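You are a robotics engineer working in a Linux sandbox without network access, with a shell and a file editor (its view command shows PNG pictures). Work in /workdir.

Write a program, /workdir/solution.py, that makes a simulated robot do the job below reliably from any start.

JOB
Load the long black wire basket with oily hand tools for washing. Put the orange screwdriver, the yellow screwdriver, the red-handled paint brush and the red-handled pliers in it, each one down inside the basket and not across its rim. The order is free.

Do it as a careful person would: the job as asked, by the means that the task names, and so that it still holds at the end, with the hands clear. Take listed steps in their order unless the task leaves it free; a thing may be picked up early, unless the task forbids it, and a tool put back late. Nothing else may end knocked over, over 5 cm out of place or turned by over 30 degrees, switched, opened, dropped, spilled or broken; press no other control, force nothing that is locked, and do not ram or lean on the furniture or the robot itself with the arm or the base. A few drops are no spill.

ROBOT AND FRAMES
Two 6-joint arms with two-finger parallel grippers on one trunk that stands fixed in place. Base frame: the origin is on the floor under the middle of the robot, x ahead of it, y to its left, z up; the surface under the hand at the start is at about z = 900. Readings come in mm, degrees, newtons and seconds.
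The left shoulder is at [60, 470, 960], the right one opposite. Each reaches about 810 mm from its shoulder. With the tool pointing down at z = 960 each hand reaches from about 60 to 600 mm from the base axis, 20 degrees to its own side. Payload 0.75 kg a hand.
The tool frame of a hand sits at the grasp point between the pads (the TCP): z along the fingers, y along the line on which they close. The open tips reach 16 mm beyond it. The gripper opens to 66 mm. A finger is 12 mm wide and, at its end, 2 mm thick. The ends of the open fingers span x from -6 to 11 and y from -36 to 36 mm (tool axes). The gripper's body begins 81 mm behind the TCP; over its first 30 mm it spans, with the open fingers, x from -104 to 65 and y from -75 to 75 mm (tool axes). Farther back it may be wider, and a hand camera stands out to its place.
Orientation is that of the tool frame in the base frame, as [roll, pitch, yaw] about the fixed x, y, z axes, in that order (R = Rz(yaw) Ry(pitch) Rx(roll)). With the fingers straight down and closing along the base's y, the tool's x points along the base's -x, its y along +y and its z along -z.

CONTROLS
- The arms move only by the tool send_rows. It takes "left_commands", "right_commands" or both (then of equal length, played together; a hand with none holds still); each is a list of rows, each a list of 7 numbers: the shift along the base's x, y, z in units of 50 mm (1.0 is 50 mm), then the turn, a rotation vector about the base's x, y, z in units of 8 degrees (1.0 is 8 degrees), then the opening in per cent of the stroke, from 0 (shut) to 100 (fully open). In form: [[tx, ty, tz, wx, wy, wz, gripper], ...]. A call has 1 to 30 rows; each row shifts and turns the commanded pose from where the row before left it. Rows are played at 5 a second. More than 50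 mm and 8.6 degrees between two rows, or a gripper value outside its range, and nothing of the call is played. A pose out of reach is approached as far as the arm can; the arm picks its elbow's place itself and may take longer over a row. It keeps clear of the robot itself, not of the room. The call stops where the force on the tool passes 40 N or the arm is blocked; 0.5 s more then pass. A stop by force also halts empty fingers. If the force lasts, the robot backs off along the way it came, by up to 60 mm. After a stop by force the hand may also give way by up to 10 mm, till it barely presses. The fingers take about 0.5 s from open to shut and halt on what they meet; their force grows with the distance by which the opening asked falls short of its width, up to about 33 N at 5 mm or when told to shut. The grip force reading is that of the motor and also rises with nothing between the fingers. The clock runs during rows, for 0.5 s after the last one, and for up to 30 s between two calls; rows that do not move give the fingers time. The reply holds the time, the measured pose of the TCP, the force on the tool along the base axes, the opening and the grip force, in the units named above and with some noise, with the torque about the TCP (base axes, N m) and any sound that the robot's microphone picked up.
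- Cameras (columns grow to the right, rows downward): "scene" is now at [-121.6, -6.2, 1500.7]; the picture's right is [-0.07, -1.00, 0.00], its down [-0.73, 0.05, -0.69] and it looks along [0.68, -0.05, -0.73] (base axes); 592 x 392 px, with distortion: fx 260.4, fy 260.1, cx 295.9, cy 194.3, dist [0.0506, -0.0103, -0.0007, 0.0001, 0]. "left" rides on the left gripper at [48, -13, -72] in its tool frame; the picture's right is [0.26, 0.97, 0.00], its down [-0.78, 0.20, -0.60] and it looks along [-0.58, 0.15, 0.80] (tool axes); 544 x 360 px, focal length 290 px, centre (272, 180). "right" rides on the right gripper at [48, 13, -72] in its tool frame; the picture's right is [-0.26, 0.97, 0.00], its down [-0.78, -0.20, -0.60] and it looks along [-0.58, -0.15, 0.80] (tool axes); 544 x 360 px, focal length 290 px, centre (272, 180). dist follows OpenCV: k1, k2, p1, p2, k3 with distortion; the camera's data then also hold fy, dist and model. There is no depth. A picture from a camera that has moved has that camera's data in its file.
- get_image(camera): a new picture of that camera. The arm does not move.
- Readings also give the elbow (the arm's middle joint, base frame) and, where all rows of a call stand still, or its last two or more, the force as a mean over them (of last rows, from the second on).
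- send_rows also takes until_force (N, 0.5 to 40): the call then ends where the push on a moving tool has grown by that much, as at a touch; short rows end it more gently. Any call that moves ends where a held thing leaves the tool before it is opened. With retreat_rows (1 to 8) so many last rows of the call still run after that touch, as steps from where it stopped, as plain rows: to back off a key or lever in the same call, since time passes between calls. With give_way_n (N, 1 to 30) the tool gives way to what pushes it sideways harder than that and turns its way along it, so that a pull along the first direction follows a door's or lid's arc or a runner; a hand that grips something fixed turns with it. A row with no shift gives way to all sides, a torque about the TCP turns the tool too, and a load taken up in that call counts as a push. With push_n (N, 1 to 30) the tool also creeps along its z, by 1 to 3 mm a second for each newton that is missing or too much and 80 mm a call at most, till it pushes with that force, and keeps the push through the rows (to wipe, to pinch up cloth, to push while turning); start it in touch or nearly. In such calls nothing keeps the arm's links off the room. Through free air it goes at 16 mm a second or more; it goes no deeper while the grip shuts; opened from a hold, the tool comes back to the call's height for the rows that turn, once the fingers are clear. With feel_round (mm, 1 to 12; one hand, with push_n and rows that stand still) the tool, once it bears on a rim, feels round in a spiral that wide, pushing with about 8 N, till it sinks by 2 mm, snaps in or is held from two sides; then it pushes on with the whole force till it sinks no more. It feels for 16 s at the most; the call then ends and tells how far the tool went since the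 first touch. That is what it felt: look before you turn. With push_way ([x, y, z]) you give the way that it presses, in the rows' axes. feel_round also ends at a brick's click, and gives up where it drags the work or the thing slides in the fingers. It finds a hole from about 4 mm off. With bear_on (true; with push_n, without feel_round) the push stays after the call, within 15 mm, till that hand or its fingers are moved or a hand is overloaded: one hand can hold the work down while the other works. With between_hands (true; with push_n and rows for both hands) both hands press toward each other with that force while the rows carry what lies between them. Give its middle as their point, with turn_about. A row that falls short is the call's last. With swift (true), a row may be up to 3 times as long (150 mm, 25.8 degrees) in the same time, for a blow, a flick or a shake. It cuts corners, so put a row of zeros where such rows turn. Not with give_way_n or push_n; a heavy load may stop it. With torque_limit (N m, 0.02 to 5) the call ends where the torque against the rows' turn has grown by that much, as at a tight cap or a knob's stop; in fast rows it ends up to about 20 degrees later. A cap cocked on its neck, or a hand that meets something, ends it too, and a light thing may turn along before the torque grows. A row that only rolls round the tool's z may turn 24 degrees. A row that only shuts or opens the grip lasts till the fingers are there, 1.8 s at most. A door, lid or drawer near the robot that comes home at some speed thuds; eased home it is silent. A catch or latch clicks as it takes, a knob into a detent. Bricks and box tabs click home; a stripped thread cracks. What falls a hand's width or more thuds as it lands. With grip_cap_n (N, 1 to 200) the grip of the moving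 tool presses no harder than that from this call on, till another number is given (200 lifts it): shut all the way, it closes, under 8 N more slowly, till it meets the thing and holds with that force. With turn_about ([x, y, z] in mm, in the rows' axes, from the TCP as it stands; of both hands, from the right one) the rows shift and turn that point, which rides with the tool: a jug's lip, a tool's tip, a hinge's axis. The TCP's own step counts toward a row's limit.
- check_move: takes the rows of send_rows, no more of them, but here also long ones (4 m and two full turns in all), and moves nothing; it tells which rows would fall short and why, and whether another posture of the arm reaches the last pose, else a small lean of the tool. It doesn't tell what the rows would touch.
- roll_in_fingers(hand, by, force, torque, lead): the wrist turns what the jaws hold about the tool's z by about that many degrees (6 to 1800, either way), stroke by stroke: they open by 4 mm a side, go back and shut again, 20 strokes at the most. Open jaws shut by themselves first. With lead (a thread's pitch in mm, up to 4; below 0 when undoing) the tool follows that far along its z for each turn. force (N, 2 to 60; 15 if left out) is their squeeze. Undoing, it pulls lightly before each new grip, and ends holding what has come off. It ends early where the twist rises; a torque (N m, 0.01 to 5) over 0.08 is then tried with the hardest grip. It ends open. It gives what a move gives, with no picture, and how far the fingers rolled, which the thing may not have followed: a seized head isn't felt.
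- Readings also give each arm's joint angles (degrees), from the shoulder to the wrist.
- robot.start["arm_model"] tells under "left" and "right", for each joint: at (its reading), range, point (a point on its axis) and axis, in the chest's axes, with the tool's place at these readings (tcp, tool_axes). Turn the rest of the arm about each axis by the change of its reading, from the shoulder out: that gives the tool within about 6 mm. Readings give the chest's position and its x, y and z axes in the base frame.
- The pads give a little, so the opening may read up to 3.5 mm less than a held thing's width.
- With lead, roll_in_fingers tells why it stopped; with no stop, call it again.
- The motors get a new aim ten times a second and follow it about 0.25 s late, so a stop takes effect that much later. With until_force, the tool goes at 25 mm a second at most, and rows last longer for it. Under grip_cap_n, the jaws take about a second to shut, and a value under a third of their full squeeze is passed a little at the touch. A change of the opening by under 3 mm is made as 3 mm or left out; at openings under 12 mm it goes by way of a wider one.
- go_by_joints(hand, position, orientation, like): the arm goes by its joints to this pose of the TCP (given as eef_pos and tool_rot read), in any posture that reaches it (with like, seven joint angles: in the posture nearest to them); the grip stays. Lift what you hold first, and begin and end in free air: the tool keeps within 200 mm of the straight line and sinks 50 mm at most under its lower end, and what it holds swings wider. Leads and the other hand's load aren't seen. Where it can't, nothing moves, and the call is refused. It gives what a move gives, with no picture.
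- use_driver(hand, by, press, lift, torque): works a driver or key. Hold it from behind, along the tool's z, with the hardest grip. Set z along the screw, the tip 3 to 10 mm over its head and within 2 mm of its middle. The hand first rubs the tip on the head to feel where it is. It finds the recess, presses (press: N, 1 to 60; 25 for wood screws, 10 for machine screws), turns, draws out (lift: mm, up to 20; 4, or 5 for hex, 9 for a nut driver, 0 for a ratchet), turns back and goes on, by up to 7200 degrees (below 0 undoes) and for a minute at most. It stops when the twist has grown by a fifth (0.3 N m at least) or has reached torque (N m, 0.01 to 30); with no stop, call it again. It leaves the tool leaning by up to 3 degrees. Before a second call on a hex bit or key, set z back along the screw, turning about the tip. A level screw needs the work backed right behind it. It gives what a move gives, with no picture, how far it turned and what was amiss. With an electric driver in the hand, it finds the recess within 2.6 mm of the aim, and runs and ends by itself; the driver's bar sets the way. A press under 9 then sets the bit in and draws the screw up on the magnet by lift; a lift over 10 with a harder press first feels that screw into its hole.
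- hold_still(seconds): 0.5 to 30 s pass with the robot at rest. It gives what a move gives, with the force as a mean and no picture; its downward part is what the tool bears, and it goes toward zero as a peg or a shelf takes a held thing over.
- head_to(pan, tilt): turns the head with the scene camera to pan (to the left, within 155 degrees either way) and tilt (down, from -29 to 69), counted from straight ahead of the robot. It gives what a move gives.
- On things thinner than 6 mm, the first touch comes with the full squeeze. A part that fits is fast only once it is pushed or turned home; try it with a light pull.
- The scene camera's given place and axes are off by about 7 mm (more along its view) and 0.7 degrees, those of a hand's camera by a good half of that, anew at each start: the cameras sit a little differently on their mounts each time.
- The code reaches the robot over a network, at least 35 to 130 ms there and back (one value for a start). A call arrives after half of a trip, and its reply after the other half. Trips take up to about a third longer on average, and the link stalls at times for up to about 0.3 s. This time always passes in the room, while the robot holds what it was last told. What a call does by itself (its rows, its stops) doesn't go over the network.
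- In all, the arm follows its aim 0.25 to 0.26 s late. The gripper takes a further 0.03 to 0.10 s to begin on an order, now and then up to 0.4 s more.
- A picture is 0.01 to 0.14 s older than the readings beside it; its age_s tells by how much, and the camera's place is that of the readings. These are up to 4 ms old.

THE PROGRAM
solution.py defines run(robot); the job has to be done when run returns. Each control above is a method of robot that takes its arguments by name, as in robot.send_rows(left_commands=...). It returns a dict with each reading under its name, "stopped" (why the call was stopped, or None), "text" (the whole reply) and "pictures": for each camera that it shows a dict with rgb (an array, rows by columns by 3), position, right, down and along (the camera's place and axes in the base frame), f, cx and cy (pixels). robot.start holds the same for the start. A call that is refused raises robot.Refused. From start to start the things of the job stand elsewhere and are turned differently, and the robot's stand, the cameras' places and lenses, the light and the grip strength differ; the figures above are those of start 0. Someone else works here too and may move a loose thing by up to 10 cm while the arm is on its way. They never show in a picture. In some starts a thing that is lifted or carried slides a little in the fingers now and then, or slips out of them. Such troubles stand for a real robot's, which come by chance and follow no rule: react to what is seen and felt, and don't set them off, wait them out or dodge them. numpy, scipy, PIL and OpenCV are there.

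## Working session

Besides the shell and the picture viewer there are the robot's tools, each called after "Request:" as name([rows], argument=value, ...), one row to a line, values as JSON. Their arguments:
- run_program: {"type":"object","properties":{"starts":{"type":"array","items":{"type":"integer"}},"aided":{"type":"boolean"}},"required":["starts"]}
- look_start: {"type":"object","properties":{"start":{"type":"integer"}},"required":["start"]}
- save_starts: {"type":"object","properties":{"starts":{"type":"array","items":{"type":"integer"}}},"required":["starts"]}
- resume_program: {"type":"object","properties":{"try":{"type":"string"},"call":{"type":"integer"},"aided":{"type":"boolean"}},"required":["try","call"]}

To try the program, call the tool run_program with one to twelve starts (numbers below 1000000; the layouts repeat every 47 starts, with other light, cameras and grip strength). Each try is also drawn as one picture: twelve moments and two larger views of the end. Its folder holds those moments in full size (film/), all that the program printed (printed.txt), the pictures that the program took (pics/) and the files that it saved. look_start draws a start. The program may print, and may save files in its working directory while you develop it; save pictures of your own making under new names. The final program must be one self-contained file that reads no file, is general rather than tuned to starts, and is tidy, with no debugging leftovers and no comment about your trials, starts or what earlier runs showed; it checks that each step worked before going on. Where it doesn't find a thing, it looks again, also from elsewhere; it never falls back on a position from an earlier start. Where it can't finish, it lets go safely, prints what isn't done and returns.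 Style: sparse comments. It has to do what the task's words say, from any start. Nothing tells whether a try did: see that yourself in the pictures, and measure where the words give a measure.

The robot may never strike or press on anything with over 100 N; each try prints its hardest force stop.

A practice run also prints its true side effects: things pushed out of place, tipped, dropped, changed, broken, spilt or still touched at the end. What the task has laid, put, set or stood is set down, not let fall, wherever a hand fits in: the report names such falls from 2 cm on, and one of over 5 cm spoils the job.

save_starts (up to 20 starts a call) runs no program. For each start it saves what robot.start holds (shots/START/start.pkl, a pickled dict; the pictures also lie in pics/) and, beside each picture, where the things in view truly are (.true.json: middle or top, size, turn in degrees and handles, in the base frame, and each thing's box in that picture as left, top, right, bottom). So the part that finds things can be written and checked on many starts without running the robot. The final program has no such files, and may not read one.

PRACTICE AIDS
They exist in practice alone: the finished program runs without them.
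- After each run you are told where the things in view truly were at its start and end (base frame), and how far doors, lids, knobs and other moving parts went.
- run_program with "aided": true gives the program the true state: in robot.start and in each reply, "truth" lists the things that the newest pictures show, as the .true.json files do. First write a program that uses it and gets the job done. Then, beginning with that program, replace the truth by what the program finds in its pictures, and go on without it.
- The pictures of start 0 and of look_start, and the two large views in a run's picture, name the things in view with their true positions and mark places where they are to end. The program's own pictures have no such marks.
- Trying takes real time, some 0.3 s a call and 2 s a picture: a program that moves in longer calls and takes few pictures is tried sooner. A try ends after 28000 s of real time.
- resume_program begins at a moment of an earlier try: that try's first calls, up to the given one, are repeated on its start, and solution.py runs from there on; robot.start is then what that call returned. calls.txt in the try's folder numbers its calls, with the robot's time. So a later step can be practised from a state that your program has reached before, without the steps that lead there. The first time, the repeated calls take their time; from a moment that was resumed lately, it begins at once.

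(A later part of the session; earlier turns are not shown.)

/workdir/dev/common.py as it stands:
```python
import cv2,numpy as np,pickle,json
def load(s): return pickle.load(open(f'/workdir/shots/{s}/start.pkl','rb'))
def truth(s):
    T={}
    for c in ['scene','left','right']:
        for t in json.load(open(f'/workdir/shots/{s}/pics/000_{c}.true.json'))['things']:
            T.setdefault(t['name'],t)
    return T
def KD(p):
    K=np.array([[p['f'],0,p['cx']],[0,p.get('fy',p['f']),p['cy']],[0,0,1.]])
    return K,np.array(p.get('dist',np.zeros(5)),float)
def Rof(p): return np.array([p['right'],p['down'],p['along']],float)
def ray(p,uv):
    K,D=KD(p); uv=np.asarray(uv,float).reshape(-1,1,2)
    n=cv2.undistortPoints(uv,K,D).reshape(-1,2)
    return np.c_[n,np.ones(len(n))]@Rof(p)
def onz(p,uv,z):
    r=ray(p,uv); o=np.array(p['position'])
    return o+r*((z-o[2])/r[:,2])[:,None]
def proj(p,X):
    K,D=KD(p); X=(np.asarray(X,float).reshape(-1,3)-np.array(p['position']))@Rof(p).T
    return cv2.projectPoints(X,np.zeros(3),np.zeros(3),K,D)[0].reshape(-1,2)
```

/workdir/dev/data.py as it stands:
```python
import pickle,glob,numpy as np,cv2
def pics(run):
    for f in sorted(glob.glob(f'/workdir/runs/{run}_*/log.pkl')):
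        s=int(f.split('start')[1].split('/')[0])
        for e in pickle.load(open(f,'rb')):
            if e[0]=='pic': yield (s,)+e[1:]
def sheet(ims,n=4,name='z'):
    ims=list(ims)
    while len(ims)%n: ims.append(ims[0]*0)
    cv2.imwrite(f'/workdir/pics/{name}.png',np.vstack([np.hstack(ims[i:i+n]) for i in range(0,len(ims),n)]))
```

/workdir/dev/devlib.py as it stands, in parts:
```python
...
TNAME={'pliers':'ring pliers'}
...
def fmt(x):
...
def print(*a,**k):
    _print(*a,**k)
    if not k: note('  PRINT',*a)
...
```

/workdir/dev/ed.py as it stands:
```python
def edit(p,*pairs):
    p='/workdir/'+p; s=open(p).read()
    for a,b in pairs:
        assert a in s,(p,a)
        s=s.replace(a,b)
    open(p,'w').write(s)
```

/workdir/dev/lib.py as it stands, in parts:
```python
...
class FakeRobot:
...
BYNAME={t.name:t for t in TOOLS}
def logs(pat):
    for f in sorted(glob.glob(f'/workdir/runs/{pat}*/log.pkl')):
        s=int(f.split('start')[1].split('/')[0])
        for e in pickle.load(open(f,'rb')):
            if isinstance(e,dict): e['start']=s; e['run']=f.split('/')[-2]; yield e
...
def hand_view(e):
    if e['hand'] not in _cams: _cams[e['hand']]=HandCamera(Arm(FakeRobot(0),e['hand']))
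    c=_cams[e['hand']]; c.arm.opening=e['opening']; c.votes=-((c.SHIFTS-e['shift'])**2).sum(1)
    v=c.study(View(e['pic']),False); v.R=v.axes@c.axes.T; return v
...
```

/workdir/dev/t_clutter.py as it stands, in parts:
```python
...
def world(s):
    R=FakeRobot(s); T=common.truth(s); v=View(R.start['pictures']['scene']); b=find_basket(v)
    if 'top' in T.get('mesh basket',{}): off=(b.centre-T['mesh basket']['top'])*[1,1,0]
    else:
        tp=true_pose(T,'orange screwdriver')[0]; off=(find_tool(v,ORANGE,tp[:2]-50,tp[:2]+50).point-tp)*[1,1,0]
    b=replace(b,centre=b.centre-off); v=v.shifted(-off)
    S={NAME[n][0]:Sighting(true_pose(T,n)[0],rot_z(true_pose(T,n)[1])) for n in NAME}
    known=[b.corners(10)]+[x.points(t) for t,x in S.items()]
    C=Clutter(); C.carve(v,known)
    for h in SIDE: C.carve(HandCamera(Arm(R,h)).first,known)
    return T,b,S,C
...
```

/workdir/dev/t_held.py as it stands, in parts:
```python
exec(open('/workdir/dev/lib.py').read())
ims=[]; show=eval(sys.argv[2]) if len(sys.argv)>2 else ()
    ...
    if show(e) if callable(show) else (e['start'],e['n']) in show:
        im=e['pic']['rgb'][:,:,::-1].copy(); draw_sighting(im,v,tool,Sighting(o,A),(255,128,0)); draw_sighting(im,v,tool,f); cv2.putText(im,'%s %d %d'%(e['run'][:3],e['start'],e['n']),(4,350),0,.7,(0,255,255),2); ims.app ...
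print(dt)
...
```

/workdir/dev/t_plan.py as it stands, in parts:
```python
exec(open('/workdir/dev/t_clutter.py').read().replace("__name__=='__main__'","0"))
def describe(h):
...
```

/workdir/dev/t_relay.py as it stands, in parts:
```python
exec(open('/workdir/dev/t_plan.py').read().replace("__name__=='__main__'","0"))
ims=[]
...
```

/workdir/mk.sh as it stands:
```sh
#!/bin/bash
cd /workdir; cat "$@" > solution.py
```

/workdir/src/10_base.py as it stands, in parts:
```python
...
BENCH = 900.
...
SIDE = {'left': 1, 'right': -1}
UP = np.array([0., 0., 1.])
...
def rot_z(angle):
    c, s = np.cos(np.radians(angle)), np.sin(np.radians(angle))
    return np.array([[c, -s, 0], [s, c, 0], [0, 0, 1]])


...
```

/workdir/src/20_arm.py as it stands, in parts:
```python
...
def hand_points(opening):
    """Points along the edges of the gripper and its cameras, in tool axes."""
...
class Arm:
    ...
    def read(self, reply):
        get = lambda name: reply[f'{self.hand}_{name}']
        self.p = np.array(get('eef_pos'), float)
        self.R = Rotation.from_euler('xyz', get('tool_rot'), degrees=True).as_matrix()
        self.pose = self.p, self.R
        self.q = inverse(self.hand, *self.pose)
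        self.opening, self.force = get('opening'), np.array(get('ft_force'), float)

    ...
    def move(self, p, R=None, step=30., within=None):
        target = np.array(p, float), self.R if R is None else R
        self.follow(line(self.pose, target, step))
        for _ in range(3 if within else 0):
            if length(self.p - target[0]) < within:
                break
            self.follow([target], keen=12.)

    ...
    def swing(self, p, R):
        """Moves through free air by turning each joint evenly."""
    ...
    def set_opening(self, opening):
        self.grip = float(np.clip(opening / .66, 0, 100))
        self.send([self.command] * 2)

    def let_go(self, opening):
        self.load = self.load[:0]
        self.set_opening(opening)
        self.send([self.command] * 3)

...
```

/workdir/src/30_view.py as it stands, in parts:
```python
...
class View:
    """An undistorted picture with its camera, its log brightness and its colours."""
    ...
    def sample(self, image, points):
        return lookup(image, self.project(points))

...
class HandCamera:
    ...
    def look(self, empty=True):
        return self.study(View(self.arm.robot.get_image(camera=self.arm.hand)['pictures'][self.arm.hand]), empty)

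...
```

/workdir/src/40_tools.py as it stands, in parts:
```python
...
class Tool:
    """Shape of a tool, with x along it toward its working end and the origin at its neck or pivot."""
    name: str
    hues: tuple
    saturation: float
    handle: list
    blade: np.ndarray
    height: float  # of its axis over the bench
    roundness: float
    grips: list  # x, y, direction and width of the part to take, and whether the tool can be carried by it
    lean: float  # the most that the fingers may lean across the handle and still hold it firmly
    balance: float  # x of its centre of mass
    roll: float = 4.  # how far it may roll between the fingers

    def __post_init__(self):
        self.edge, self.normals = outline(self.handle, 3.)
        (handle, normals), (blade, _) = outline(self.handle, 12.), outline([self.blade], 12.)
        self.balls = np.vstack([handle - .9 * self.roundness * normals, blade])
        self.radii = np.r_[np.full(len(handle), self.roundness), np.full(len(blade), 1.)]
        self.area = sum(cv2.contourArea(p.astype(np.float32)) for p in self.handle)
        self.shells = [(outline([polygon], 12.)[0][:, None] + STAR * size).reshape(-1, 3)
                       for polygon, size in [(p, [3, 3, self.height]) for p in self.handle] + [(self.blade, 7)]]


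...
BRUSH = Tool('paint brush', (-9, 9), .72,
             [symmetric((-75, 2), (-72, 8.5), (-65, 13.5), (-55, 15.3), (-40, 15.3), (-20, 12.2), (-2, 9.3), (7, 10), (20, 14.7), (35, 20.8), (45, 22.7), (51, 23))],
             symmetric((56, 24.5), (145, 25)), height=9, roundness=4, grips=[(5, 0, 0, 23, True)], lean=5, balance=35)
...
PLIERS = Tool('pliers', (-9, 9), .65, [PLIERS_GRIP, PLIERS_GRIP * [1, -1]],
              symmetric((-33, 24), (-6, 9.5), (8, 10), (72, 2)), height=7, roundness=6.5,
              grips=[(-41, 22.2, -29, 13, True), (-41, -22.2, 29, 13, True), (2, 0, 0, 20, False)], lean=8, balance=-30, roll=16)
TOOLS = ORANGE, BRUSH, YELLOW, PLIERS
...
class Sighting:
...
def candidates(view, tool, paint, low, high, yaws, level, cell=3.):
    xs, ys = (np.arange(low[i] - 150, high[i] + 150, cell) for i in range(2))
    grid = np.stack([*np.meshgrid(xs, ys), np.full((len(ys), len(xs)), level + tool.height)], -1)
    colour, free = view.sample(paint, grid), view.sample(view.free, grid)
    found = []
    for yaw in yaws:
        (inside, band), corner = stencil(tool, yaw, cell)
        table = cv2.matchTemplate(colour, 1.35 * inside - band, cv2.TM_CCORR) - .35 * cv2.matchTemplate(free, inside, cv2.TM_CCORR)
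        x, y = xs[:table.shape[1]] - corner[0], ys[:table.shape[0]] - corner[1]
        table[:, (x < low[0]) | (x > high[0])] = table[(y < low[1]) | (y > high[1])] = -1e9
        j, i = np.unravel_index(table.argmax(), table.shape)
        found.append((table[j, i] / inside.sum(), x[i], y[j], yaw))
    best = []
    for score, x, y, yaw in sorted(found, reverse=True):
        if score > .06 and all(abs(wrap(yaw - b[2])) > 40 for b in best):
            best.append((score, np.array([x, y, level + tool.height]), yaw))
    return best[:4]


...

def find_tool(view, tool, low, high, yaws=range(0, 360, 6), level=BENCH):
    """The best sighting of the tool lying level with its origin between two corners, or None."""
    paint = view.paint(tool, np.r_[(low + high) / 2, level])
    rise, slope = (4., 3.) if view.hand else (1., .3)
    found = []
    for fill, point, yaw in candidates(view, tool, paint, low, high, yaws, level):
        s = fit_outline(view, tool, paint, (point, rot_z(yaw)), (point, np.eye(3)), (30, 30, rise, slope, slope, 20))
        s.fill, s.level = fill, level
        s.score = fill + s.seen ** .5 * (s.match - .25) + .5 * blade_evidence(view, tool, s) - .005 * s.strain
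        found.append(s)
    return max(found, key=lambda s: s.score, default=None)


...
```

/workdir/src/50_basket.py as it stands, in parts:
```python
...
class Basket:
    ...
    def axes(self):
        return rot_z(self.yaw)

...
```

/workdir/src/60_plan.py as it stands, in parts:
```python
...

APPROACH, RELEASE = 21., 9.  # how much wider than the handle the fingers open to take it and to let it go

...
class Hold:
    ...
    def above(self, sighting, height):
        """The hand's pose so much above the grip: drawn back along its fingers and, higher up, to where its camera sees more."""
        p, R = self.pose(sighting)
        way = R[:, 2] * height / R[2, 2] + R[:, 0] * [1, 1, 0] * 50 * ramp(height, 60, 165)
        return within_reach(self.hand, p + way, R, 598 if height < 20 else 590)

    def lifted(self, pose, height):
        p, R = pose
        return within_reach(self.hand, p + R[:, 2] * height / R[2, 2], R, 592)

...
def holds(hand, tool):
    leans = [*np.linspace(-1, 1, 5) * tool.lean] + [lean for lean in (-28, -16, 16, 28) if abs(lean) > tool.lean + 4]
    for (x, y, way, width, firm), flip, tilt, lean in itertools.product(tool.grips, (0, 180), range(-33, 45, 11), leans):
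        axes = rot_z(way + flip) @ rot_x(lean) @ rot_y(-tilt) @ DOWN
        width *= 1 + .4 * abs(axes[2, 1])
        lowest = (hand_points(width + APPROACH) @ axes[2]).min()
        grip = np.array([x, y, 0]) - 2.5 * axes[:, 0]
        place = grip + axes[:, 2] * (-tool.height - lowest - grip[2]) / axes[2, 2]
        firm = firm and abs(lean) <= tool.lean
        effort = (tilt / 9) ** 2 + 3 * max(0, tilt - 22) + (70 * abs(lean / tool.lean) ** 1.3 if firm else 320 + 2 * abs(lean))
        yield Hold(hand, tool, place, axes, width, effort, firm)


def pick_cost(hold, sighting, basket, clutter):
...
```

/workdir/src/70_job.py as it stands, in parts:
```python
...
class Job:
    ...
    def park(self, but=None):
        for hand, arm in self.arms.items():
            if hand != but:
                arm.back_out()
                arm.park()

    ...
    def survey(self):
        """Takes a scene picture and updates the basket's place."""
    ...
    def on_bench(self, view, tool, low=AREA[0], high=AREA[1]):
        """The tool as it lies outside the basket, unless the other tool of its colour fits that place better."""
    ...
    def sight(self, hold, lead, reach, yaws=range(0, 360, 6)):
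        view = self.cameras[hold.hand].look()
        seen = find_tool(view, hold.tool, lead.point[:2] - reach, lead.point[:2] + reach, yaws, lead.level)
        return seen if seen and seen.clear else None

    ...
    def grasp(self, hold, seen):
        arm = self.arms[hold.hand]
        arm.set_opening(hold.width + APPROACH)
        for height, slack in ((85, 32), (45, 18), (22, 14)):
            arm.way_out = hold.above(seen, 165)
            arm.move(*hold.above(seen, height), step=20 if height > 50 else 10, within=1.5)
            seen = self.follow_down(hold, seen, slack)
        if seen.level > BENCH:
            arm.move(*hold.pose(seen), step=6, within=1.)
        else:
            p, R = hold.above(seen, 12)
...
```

```bash
cd /workdir && python3 - <<'E'
import sys
sys.path.insert(0,'/workdir/dev'); from ed import edit
edit('src/40_tools.py',
("    roll: float = 4.  # how far it may roll between the fingers\n","    roll: float = 4.  # how far it may roll between the fingers\n    slack: float = 21.  # how much wider than the handle the fingers open to take it\n"),
("grips=[(-41, 22.2, -29, 13, True), (-41, -22.2, 29, 13, True), (2, 0, 0, 20, False)], lean=8, balance=-30, roll=16)","grips=[(-50, 28.5, -27, 13, True), (-52, -29.5, 27, 13, True), (2, 0, 0, 20, False)], lean=8, balance=-30, roll=16, slack=16)"),
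("def find_tool(view, tool, low, high, yaws=range(0, 360, 6), level=BENCH):","def find_tool(view, tool, low, high, yaws=range(0, 360, 6), level=BENCH, guess=None):"),
("    found = []\n    for fill, point, yaw in candidates(view, tool, paint, low, high, yaws, level):","    leads = candidates(view, tool, paint, low, high, yaws, level)\n    if guess and leads:\n        leads.append((leads[0][0], guess.point, guess.yaw))\n    found = []\n    for fill, point, yaw in leads:"))
for f in ('src/60_plan.py','src/70_job.py','dev/e_margin.py'):
    s=open(f).read()
    s=s.replace("APPROACH, RELEASE = 21., 9.  # how much wider than the handle the fingers open to take it and to let it go","RELEASE = 9.  # how much wider than the handle the fingers open to let it go")
    s=s.replace("hand_points(width + APPROACH)","hand_points(width + tool.slack)").replace("hold.width + APPROACH","hold.width + hold.tool.slack")
    open(f,'w').write(s)
edit('src/70_job.py',("yaws, lead.level)","yaws, lead.level, lead)"))
E
grep -n APPROACH src/*.py dev/t_*.py
cat > dev/e_tilt.py <<'E'

def _run(robot):
    job=Job(robot); job.park(); job.survey(); job.clutter.room=np.full(job.clutter.full.shape,200.)
    for tool,grip,tilt in TRIALS:
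      try:
        job.park(); lead=job.on_bench(job.survey(),tool); tool.grips=[(*grip,True)]
        H=[h for hand in SIDE for h in holds(hand,tool) if abs(h.axes[2,1])<.01 and abs(np.degrees(np.arcsin(h.axes[:,2]@rot_z(grip[2])[:,0]))-tilt)<2]
        hold=min(H,key=lambda h:pick_cost(h,lead,job.basket,job.clutter)); hold.firm=False
        if pick_cost(hold,lead,job.basket,job.clutter)>500: print(grip,tilt,'no reach'); continue
        arm=job.arms[hold.hand]; arm.set_opening(66); arm.swing(*hold.above(lead,165)); seen=job.sight(hold,lead,170)
        seen=job.grasp(hold,seen); low=arm.pose
        arm.move(arm.p+22*UP,step=8); job.cameras[hold.hand].look(False)
        out=[]; op=arm.opening
        for cap in (200,18,15,13,11,9,7,5):
            r=robot.send_rows(**{hold.hand+'_commands':[[0,0,0,0,0,0,0]]*5},grip_cap_n=cap); arm.read(r)
            t=TRUTH[TNAME.get(tool.name,tool.name)]; out.append('%.0f:%d/%d'%(r[hold.hand+'_grip_force'],t['tilt'],t['foot_top_z'][0]))
            if t['foot_top_z'][0]<903: break
        print(tool.name,grip,tilt,fmt(hold),'op %.1f'%op,' '.join(out))
        robot.send_rows(**{hold.hand+'_commands':[[0,0,0,0,0,0,0]]*2},grip_cap_n=200)
        arm.move(low[0]-13*UP,step=8); arm.let_go(hold.width+tool.slack); arm.move(*hold.lifted(low,130))
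      except Trouble as e:
        print(tool.name,grip,tilt,'trouble',e); robot.send_rows(**{hold.hand+'_commands':[[0,0,0,0,0,0,60]]*2},grip_cap_n=200); arm.let_go(40); arm.move(arm.p*[1,1,0]+[0,0,1070])
G=(-50,28.5,-27,13)
TRIALS=[(PLIERS,G,t) for t in (0,22,-22,33,-33,11,-11,0)]+[(BRUSH,(5,0,0,23),t) for t in (22,-22,-33,33)]
E
./mk.sh src/*.py dev/devlib.py dev/e_tilt.py
```

```text
dev/t_opts.py:8:        body=np.vstack([p+hand_points(h.width+APPROACH)@R.T for p,R in down+up])
```

Request:
run_program(starts=[1,48], aided=true)

```text
start 1: the program crashed; ended at 57 s after 43 calls; force stops 0; side effects: ring pliers is still touched; picture: runs/024_start1/film.png
truly, at the start (base frame, mm): orange screwdriver middle [337.0, -116.0, 920.0], turned -95.0 degrees; mesh basket top [454.0, -58.0, 905.0], turned -94.0 degrees; yellow screwdriver middle [331.0, -480.0, 913.0], turned 92.0 degrees; paint brush middle [390.0, 245.0, 908.0], turned -154.0 degrees; ring pliers middle [566.0, -434.0, 906.0], turned -21.0 degrees; hex key middle [454.0, -484.0, 902.0], turned -175.0 degrees; shift solenoid middle [522.0, -710.0, 1011.0], turned -158.0 degrees; shift solenoid middle [536.0, -742.0, 1011.0], turned -158.0 degrees; pliers handle middle [606.0, -464.0, 906.0], turned to -0.0 degrees (shut 0.0, open 24.0); shift solenoid middle [546.0, -770.0, 1011.0], turned -158.0 degrees; clutch drum middle [471.0, -809.0, 940.0], turned -90.0 degrees; valve body middle [504.0, -825.0, 1010.0], turned -158.0 degrees
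truly, at the end (base frame, mm): orange screwdriver middle [337.0, -116.0, 920.0], turned -95.0 degrees; mesh basket top [454.0, -58.0, 905.0], turned -94.0 degrees; yellow screwdriver middle [331.0, -480.0, 913.0], turned 92.0 degrees; paint brush middle [390.0, 245.0, 908.0], turned -154.0 degrees; ring pliers middle [193.0, -600.0, 1160.0], turned -124.0 degrees; pliers handle middle [155.0, -632.0, 1160.0], turned to -0.0 degrees (shut 0.0, open 24.0); hex key middle [454.0, -484.0, 902.0], turned -175.0 degrees; shift solenoid middle [522.0, -710.0, 1011.0], turned -158.0 degrees; shift solenoid middle [536.0, -742.0, 1011.0], turned -158.0 degrees; clutch drum middle [471.0, -809.0, 940.0], turned -90.0 degrees; valve body middle [504.0, -825.0, 1010.0], turned -158.0 degrees; shift solenoid middle [546.0, -770.0, 1011.0], turned -158.0 degrees
truly, parts that move: pliers handle turns from 0 (shut) to 24 (open) degrees: -0 at the start, -0 to 2.3 on the way, -0 at the end
pliers (-50, 28.5, -27, 13) 0 H(right pli t-0 l0 - WEAK) op 11.8 24:1/930 16:1/931 15:1/932 20:0/899
Traceback (most recent call last):
  File "solution.py", line 1360, in run
    try: _run(SPY)
         ~~~~^^^^^
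  File "solution.py", line 1369, in _run
    hold=min(H,key=lambda h:pick_cost(h,lead,job.basket,job.clutter)); hold.firm=False
  File "solution.py", line 1369, in <lambda>
    hold=min(H,key=lambda h:pick_cost(h,lead,job.basket,job.clutter)); hold.firm=False
                            ~~~~~~~~~^^^^^^^^^^^^^^^^^^^^^^^^^^^^^^^
  File "solution.py", line 827, in pick_cost
    p, R = hold.pose(sighting)
           ~~~~~~~~~^^^^^^^^^^
  File "solution.py", line 786, in pose
    axes = rot_z(sighting.yaw)
                 ^^^^^^^^^^^^
AttributeError: 'NoneType' object has no attribute 'yaw'

start 48: the program ran to its end; ended at 484 s after 391 calls; force stops 0; side effects: none; picture: runs/024_start48/film.png
truly, at the start (base frame, mm): orange screwdriver middle [337.0, -116.0, 920.0], turned -95.0 degrees; yellow screwdriver middle [331.0, -480.0, 913.0], turned 92.0 degrees; paint brush middle [390.0, 245.0, 908.0], turned -154.0 degrees; ring pliers middle [566.0, -434.0, 906.0], turned -21.0 degrees; hex key middle [454.0, -484.0, 902.0], turned -175.0 degrees; mesh basket middle [454.0, -58.0, 972.0], turned -94.0 degrees
truly, at the end (base frame, mm): orange screwdriver middle [337.0, -116.0, 920.0], turned -95.0 degrees; yellow screwdriver middle [331.0, -480.0, 913.0], turned 92.0 degrees; paint brush middle [371.0, 236.0, 908.0], turned -153.0 degrees; ring pliers middle [491.0, -534.0, 906.0], turned 7.0 degrees; hex key middle [442.0, -488.0, 902.0], turned 167.0 degrees; shift solenoid middle [522.0, -710.0, 1011.0], turned -158.0 degrees; shift solenoid middle [536.0, -742.0, 1011.0], turned -158.0 degrees; clutch drum middle [471.0, -809.0, 940.0], turned -90.0 degrees; shift solenoid middle [546.0, -770.0, 1011.0], turned -158.0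 degrees; valve body middle [504.0, -825.0, 1010.0], turned -158.0 degrees; pliers handle middle [540.0, -541.0, 906.0], turned to -0.0 degrees (shut 0.0, open 24.0)
truly, parts that move: pliers handle turns from 0 (shut) to 24 (open) degrees: -0 at the start, -0 to 4.4 on the way, -0 at the end; test key slides from 0 (shut) to 2 (open) mm: -0 at the start, -0 to -0 on the way, -0 at the end; bath heat key slides from 0 (shut) to 2 (open) mm: -0 at the start, -0 to -0 on the way, -0 at the end; bath start key slides from 0 (shut) to 2 (open) mm: -0 at the start, -0 to -0 on the way, -0 at the end; pump hub bush slides from 0 (shut) to 15 (open) mm: 0 at the start, 0 to 0 on the way, 0 at the end
pliers (-50, 28.5, -27, 13) 0 H(right pli t-0 l0 - WEAK) op 11.7 25:1/934 15:17/912 15:18/913 13:19/913 12:19/913 10:19/913 7:19/914 5:19/914
pliers (-50, 28.5, -27, 13) 0 trouble stopped in row 4 (right hand): the held thing left the tool; the commanded pose is now the measured one
pliers (-50, 28.5, -27, 13) 22 H(right pli t22 l0 - WEAK) op 11.9 25:0/936 16:1/936 15:0/937 13:1/937 12:1/938 10:21/899
(-50, 28.5, -27, 13) -22 no reach
pliers (-50, 28.5, -27, 13) 33 H(right pli t-33 l0 + WEAK) op 11.9 25:1/932 15:1/933 16:1/934 13:19/919 13:19/920 10:21/919 8:21/919 5:21/920
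(-50, 28.5, -27, 13) -33 no reach
pliers (-50, 28.5, -27, 13) 11 H(right pli t11 l0 - WEAK) op 11.7 25:0/936 16:18/909 16:18/909 13:19/909 13:19/909 10:19/909 7:20/909 5:20/909
pliers (-50, 28.5, -27, 13) -11 trouble it is no longer under the hand
pliers (-50, 28.5, -27, 13) 0 H(right pli t-0 l0 - WEAK) op 11.7 25:0/934 15:17/909 15:17/909 15:18/909 10:18/910 10:18/910 7:18/910 5:18/910
pliers (-50, 28.5, -27, 13) 0 trouble stopped in row 4 (right hand): the held thing left the tool; the commanded pose is now the measured one
paint brush (5, 0, 0, 23) 22 H(left pai t-22 l0 + WEAK) op 23.1 24:2/938 13:17/903 13:17/903 14:17/903 11:17/904 10:17/904 8:17/904 5:17/904
paint brush (5, 0, 0, 23) -22 H(left pai t-22 l0 - WEAK) op 22.0 25:0/939 16:0/940 15:0/940 12:0/941 13:0/942 10:0/941 7:18/894
paint brush (5, 0, 0, 23) -33 H(left pai t-33 l0 - WEAK) op 22.2 25:0/934 16:0/936 15:0/936 13:0/937 13:0/937 10:16/895
(5, 0, 0, 23) 33 no reach
```

```bash
cd /workdir && ls runs/024_start1 runs/024_start1/film runs/024_start1/pics; cat runs/024_start1/notes.txt | cut -c1-200; python3 - <<'E'
exec(open('/workdir/dev/lib.py').read())
ims=[]
want=[('023',59,380),('023',59,466),('020',53,232),('020',59,392),('020',75,211),('023',59,504)]
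for e in logs('02[03]'):
    if (e['run'][:3],e['start'],e['n']) in want and e['kind']=='hand':
        im=e['pic']['rgb'][:,:,::-1].copy(); im=(255*(im/255.)**.7).astype(np.uint8); cv2.putText(im,'%s %d %d'%(e['run'][:3],e['start'],e['n']),(4,350),0,.7,(0,255,255),2); ims.append(im)
for e in logs('024_start1'):
    if e['kind']=='hand' and e['n']>28: ims.append(e['pic']['rgb'][:,:,::-1].copy())
f=cv2.imread('runs/024_start1/film.png'); ims+= [cv2.resize(f[600:,:640],(544,360)),cv2.resize(f[600:,640:],(544,360))]
sheet(ims[:6]+ims[-3:],3)
E
```

```text
runs/024_start1:
calls.txt
film
film.png
log.pkl
notes.txt
pics
printed.txt
solution.py

runs/024_start1/film:
00_0s.png
01_5s.png
02_5s.png
03_13s.png
04_18s.png
05_24s.png
06_30s.png
07_36s.png
08_42s.png
09_57s.png
10_57s.png
11_57s.png

runs/024_start1/pics:
000_left.json
000_left.png
000_right.json
000_right.png
000_scene.json
000_scene.png
004_scene.json
004_scene.png
005_scene.json
005_scene.png
009_right.json
009_right.png
016_right.json
016_right.png
019_right.json
019_right.png
021_right.json
021_right.png
031_right.json
031_right.png
037_right.json
037_right.png
052_scene.json
052_scene.png
  3 BASKET B([456. -48.] -5.0 0.54) [454.0, -58.0, 905.0]
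  7   13s sight S([ 580. -388.  906.] 87 seen 0.88 m 0.89 f 0.59 st 0 sc 1.33) 
 13   18s sight S([ 582. -388.  907.] 85 seen 0.64 m 1.00 f 0.61 st 0 sc 1.24) 
 16   20s sight S([ 582. -387.  906.] 86 seen 0.54 m 1.00 f 0.55 st 0 sc 1.20) 
 18   22s sight S([ 582. -386.  906.] 86 seen 0.45 m 1.00 f 0.44 st 0 sc 1.05) 
 26   28s touch_down - p[ 554. -432.  921.] op 28.4 F[10.  1. 12.] exp 916
 27   28s sight S([ 585. -386.  905.] 86 seen 0.41 m 0.98 f 0.35 st 0 sc 0.90) 
 30   32s grasp S([ 582. -386.  906.] 86 seen 0.45 m 1.00 f 0.44 st 0 sc 1.05) p[ 553. -432.  932.] op 11.8 F[  1.  -1. -10.]
   STOP call 36 stopped in row 4 (right hand): the held thing left the tool; the commanded pose is now the measured one
  PRINT pliers (-50, 28.5, -27, 13) 0 H(right pli t-0 l0 - WEAK) op 11.8 24:1/930 16:1/931 15:1/932 20:0/899
```

View /workdir/pics/z.png

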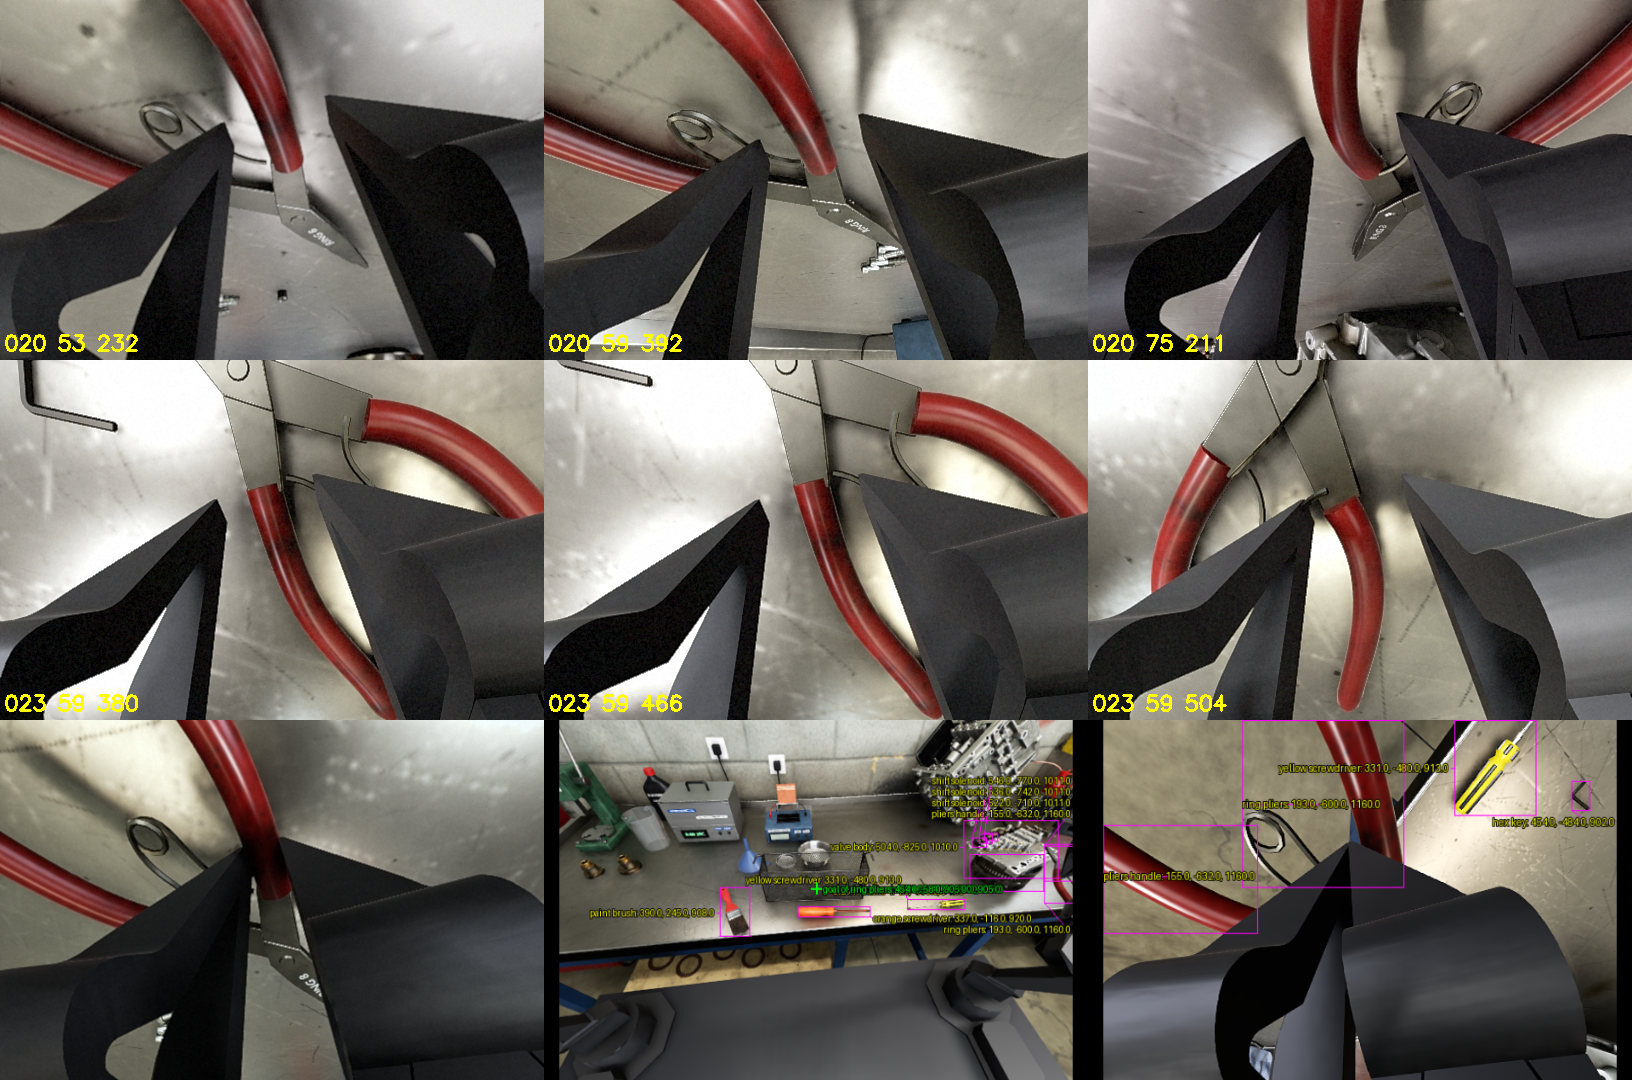

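```bash
cd /workdir && tail -16 runs/024_start1/calls.txt | cut -c1-330; python3 - <<'E'
import cv2,numpy as np
ims=[cv2.imread('/workdir/runs/024_start1/film/%s.png'%n) for n in ('07_36s','08_42s','09_57s')]
print(ims[0].shape)
cv2.imwrite('/workdir/pics/z.png',np.hstack([cv2.resize(i[100:300,350:],None,fx=2.2,fy=2.2) for i in ims]))
E
```

```text
28 29.6 s send_rows
29 30.6 s send_rows
30 31.7 s send_rows
31 32.9 s send_rows
32 33.0 s get_image
33 34.6 s send_rows
34 36.1 s send_rows
35 37.7 s send_rows
36 39.3 s send_rows
37 40.2 s send_rows
38 42.0 s send_rows
39 48.6 s send_rows
40 49.8 s send_rows
41 51.5 s send_rows
42 56.5 s send_rows
43 56.6 s get_image
(400, 640, 3)
```

```bash
cd /workdir && cat > dev/t_centre.py <<'E'
exec(open('/workdir/dev/lib.py').read())
for e in logs(sys.argv[1]):
    if e['kind']!='hand': continue
    if e.get('by')=='sight' and e['hold'] and e['opening']<60 and e['hold'][0]=='pliers':
        tool=BYNAME[e['hold'][0]]; place,G=e['hold'][1:]; v=hand_view(e); p,R=v.hand
        if p[2]<931:
            A=R@G.T; o=p-A@place; yaw=np.degrees(np.arctan2(A[1,0],A[0,0]))
            s=find_tool(v,tool,o[:2]-25,o[:2]+25,yaw+np.arange(-12,13,4),guess=Sighting(o,A))
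            if s is None: continue
            err=((s.point+s.axes@place)-p)@R
            tips=[(p+np.array([[-4,y,16.5],[9,y,16.5]])@R.T-s.point)@s.axes for y in (-e['opening']/2,e['opening']/2)]
            tip=min(tips,key=lambda t:abs(t[:,1].mean()))
            print(e['run'][:3],e['start'],e['n'],'op %.0f'%e['opening'],'t%.0f'%(-np.degrees(np.arcsin(G[2,0]))),'err',err.round(1),'inner tip',tip[0].round(1),tip[1].round(1),'m %.2f'%s.match)
E
python3 dev/t_centre.py '02[0234]'
```

```text
020 53 232 op 33 t11 err [1.5 0.7 7.7] inner tip [-58.5  11.6   3.5] [-70.   17.3   1.7] m 0.98
020 59 332 op 34 t44 err [-0.1  1.1  0.4] inner tip [-70.9 -17.1   2.5] [-62.6 -13.3  -6.7] m 0.70
020 59 392 op 34 t22 err [ 3.7 -0.5  8.9] inner tip [-57.2  12.1   8.5] [-68.3  17.    4.1] m 0.96
020 59 436 op 35 t-22 err [-0.5  9.1  2.4] inner tip [-64.1  25.4  -5. ] [-53.3  20.2   0.2] m 1.00
020 59 497 op 33 t-22 err [-1.6  0.1  3.2] inner tip [-67.6  18.   -4.3] [-56.7  12.6   0.2] m 0.99
020 72 359 op 34 t-33 err [-0.3 -1.  -2.2] inner tip [-63.5 -14.5  -9.2] [-73.2 -19.   -1.8] m 0.96
020 72 399 op 35 t-0 err [-2.2  1.7  2.5] inner tip [-68.5  18.2  -2. ] [-56.9  12.4  -2.5] m 0.90
020 75 211 op 34 t22 err [-1.7 -1.8  6.3] inner tip [-61.2 -12.5   2. ] [-72.1 -17.8  -2.6] m 0.97
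022 1 29 op 34 t-0 err [0.9 0.6 7.6] inner tip [-58.2  11.2   1.5] [-69.9  16.8   1.6] m 0.99
022 1 78 op 34 t-0 err [1.  2.9 7.3] inner tip [-48.6   3.3   2.3] [-60.1   9.2   2. ] m 0.99
022 1 117 op 34 t-0 err [-0.6  1.5 15.7] inner tip [-42.4   1.8   8.9] [-53.5   8.6   8.8] m 1.00
022 1 129 op 35 t-0 err [1.2 2.3 0.9] inner tip [-41.4  -0.8  -5.7] [-52.6   5.8  -5.8] m 1.00
022 1 183 op 32 t-0 err [-1.2  3.4  4.8] inner tip [-32.7  -5.8  -1. ] [-44.1   0.6  -1.6] m 1.00
022 1 233 op 34 t-0 err [ 0.6 -1.9 -1.2] inner tip [-59.8 -15.6  -8.4] [-48.2  -9.6  -8.9] m 0.96
022 1 277 op 34 t-33 err [4.1 4.5 6.8] inner tip [-60.7  18.4  -3.6] [-50.9  13.7   3.4] m 0.82
023 47 272 op 34 t-11 err [ 0.9 -0.6 -0.5] inner tip [-54.7 -10.8  -7.2] [-43.5  -4.6  -5. ] m 0.99
023 59 322 op 34 t44 err [ 5.4 -0.5 -3.5] inner tip [-59.5 -13.6   6.5] [-51.9  -8.5  -2.6] m 0.78
023 59 380 op 33 t-22 err [-3.5 -0.5 10.7] inner tip [-53.9  10.1   4.5] [-43.4   4.    9.2] m 0.92
023 59 418 op 33 t22 err [1.3 2.7 4.2] inner tip [-43.8   2.4   1. ] [-54.4   8.5  -3.5] m 0.89
023 59 466 op 34 t-22 err [-1.3  1.  10.1] inner tip [-55.   11.6   2.9] [-44.5   5.6   7.7] m 0.92
023 59 504 op 33 t-11 err [-0.7 -0.8  0.8] inner tip [-53.8 -11.   -5.9] [-42.5  -4.7  -4.2] m 0.98
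023 72 230 op 35 t-33 err [ 0.9  0.3 -3.7] inner tip [-48.1  -7.3 -10.6] [-57.4 -12.8  -3.4] m 1.00
023 72 273 op 34 t22 err [-1.5  2.3 -3.3] inner tip [-57.3 -10.1  -6.2] [-46.8  -4.5 -11.5] m 0.85
023 72 317 op 35 t-0 err [ 0.4 -2.2 -0.7] inner tip [-44.1  -2.3  -8.4] [-55.5  -8.7  -8.4] m 0.98
023 75 333 op 34 t-22 err [-1.8  2.   3.7] inner tip [-54.   -7.9  -3.3] [-43.   -2.1   0.6] m 0.92
024 1 27 op 28 t-0 err [-0.1  0.6  7.9] inner tip [-51.3  12.2   1.3] [-62.9  18.2   1.5] m 0.98
024 48 26 op 29 t-0 err [-0.3 -0.8  7.7] inner tip [-50.9  13.3   1.3] [-62.4  19.2   1.4] m 0.98
024 48 74 op 29 t22 err [ 1.9 -1.7  5.5] inner tip [-49.4  13.6   3.9] [-60.3  19.1  -0.7] m 0.96
024 48 117 op 29 t-33 err [-0.  -0.1  1.9] inner tip [-60.3  17.6  -5.4] [-50.7  12.6   1.8] m 0.84
024 48 162 op 28 t11 err [-0.1  0.   6.7] inner tip [-51.3  13.    2.2] [-62.7  18.8   0.1] m 0.97
024 48 230 op 29 t-0 err [ 0.3 -0.   8.2] inner tip [-50.6  12.9   0.9] [-62.2  18.7   1.3] m 0.96
```

```bash
cd /workdir && cat > dev/t_speck.py <<'E'
exec(open('/workdir/dev/t_clutter.py').read().replace("__name__=='__main__'","0"))
ims=[]
for s in eval(sys.argv[1]):
    R=FakeRobot(s); T,b,S,C=world(s); v=View(R.start['pictures']['scene'])
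    bh=cv2.morphologyEx(cv2.GaussianBlur(v.light,(0,0),.7),cv2.MORPH_BLACKHAT,np.ones((7,7)))
    k=.4; xs,ys=np.arange(850,200,-1/k),np.arange(650,-720,-1/k)
    G=np.stack([*np.meshgrid(xs,ys,indexing='ij'),np.full((len(xs),len(ys)),902.)],-1)
    L=v.sample(v.light,G); B=v.sample(bh,G)
    im=np.dstack([np.clip(np.exp(L)-25,0,255)]*3).astype(np.uint8)
    im[B>.2]=(0,255,255); im[B>.3]=(0,0,255)
    cv2.putText(im,str(s),(4,20),0,.7,(0,255,0),2); ims.append(im)
sheet(ims,3)
E
python3 dev/t_speck.py '(0,1,3,5,7,10,12,16,18,21,25,28,30,33,35)'
```

```text
(no output)
```

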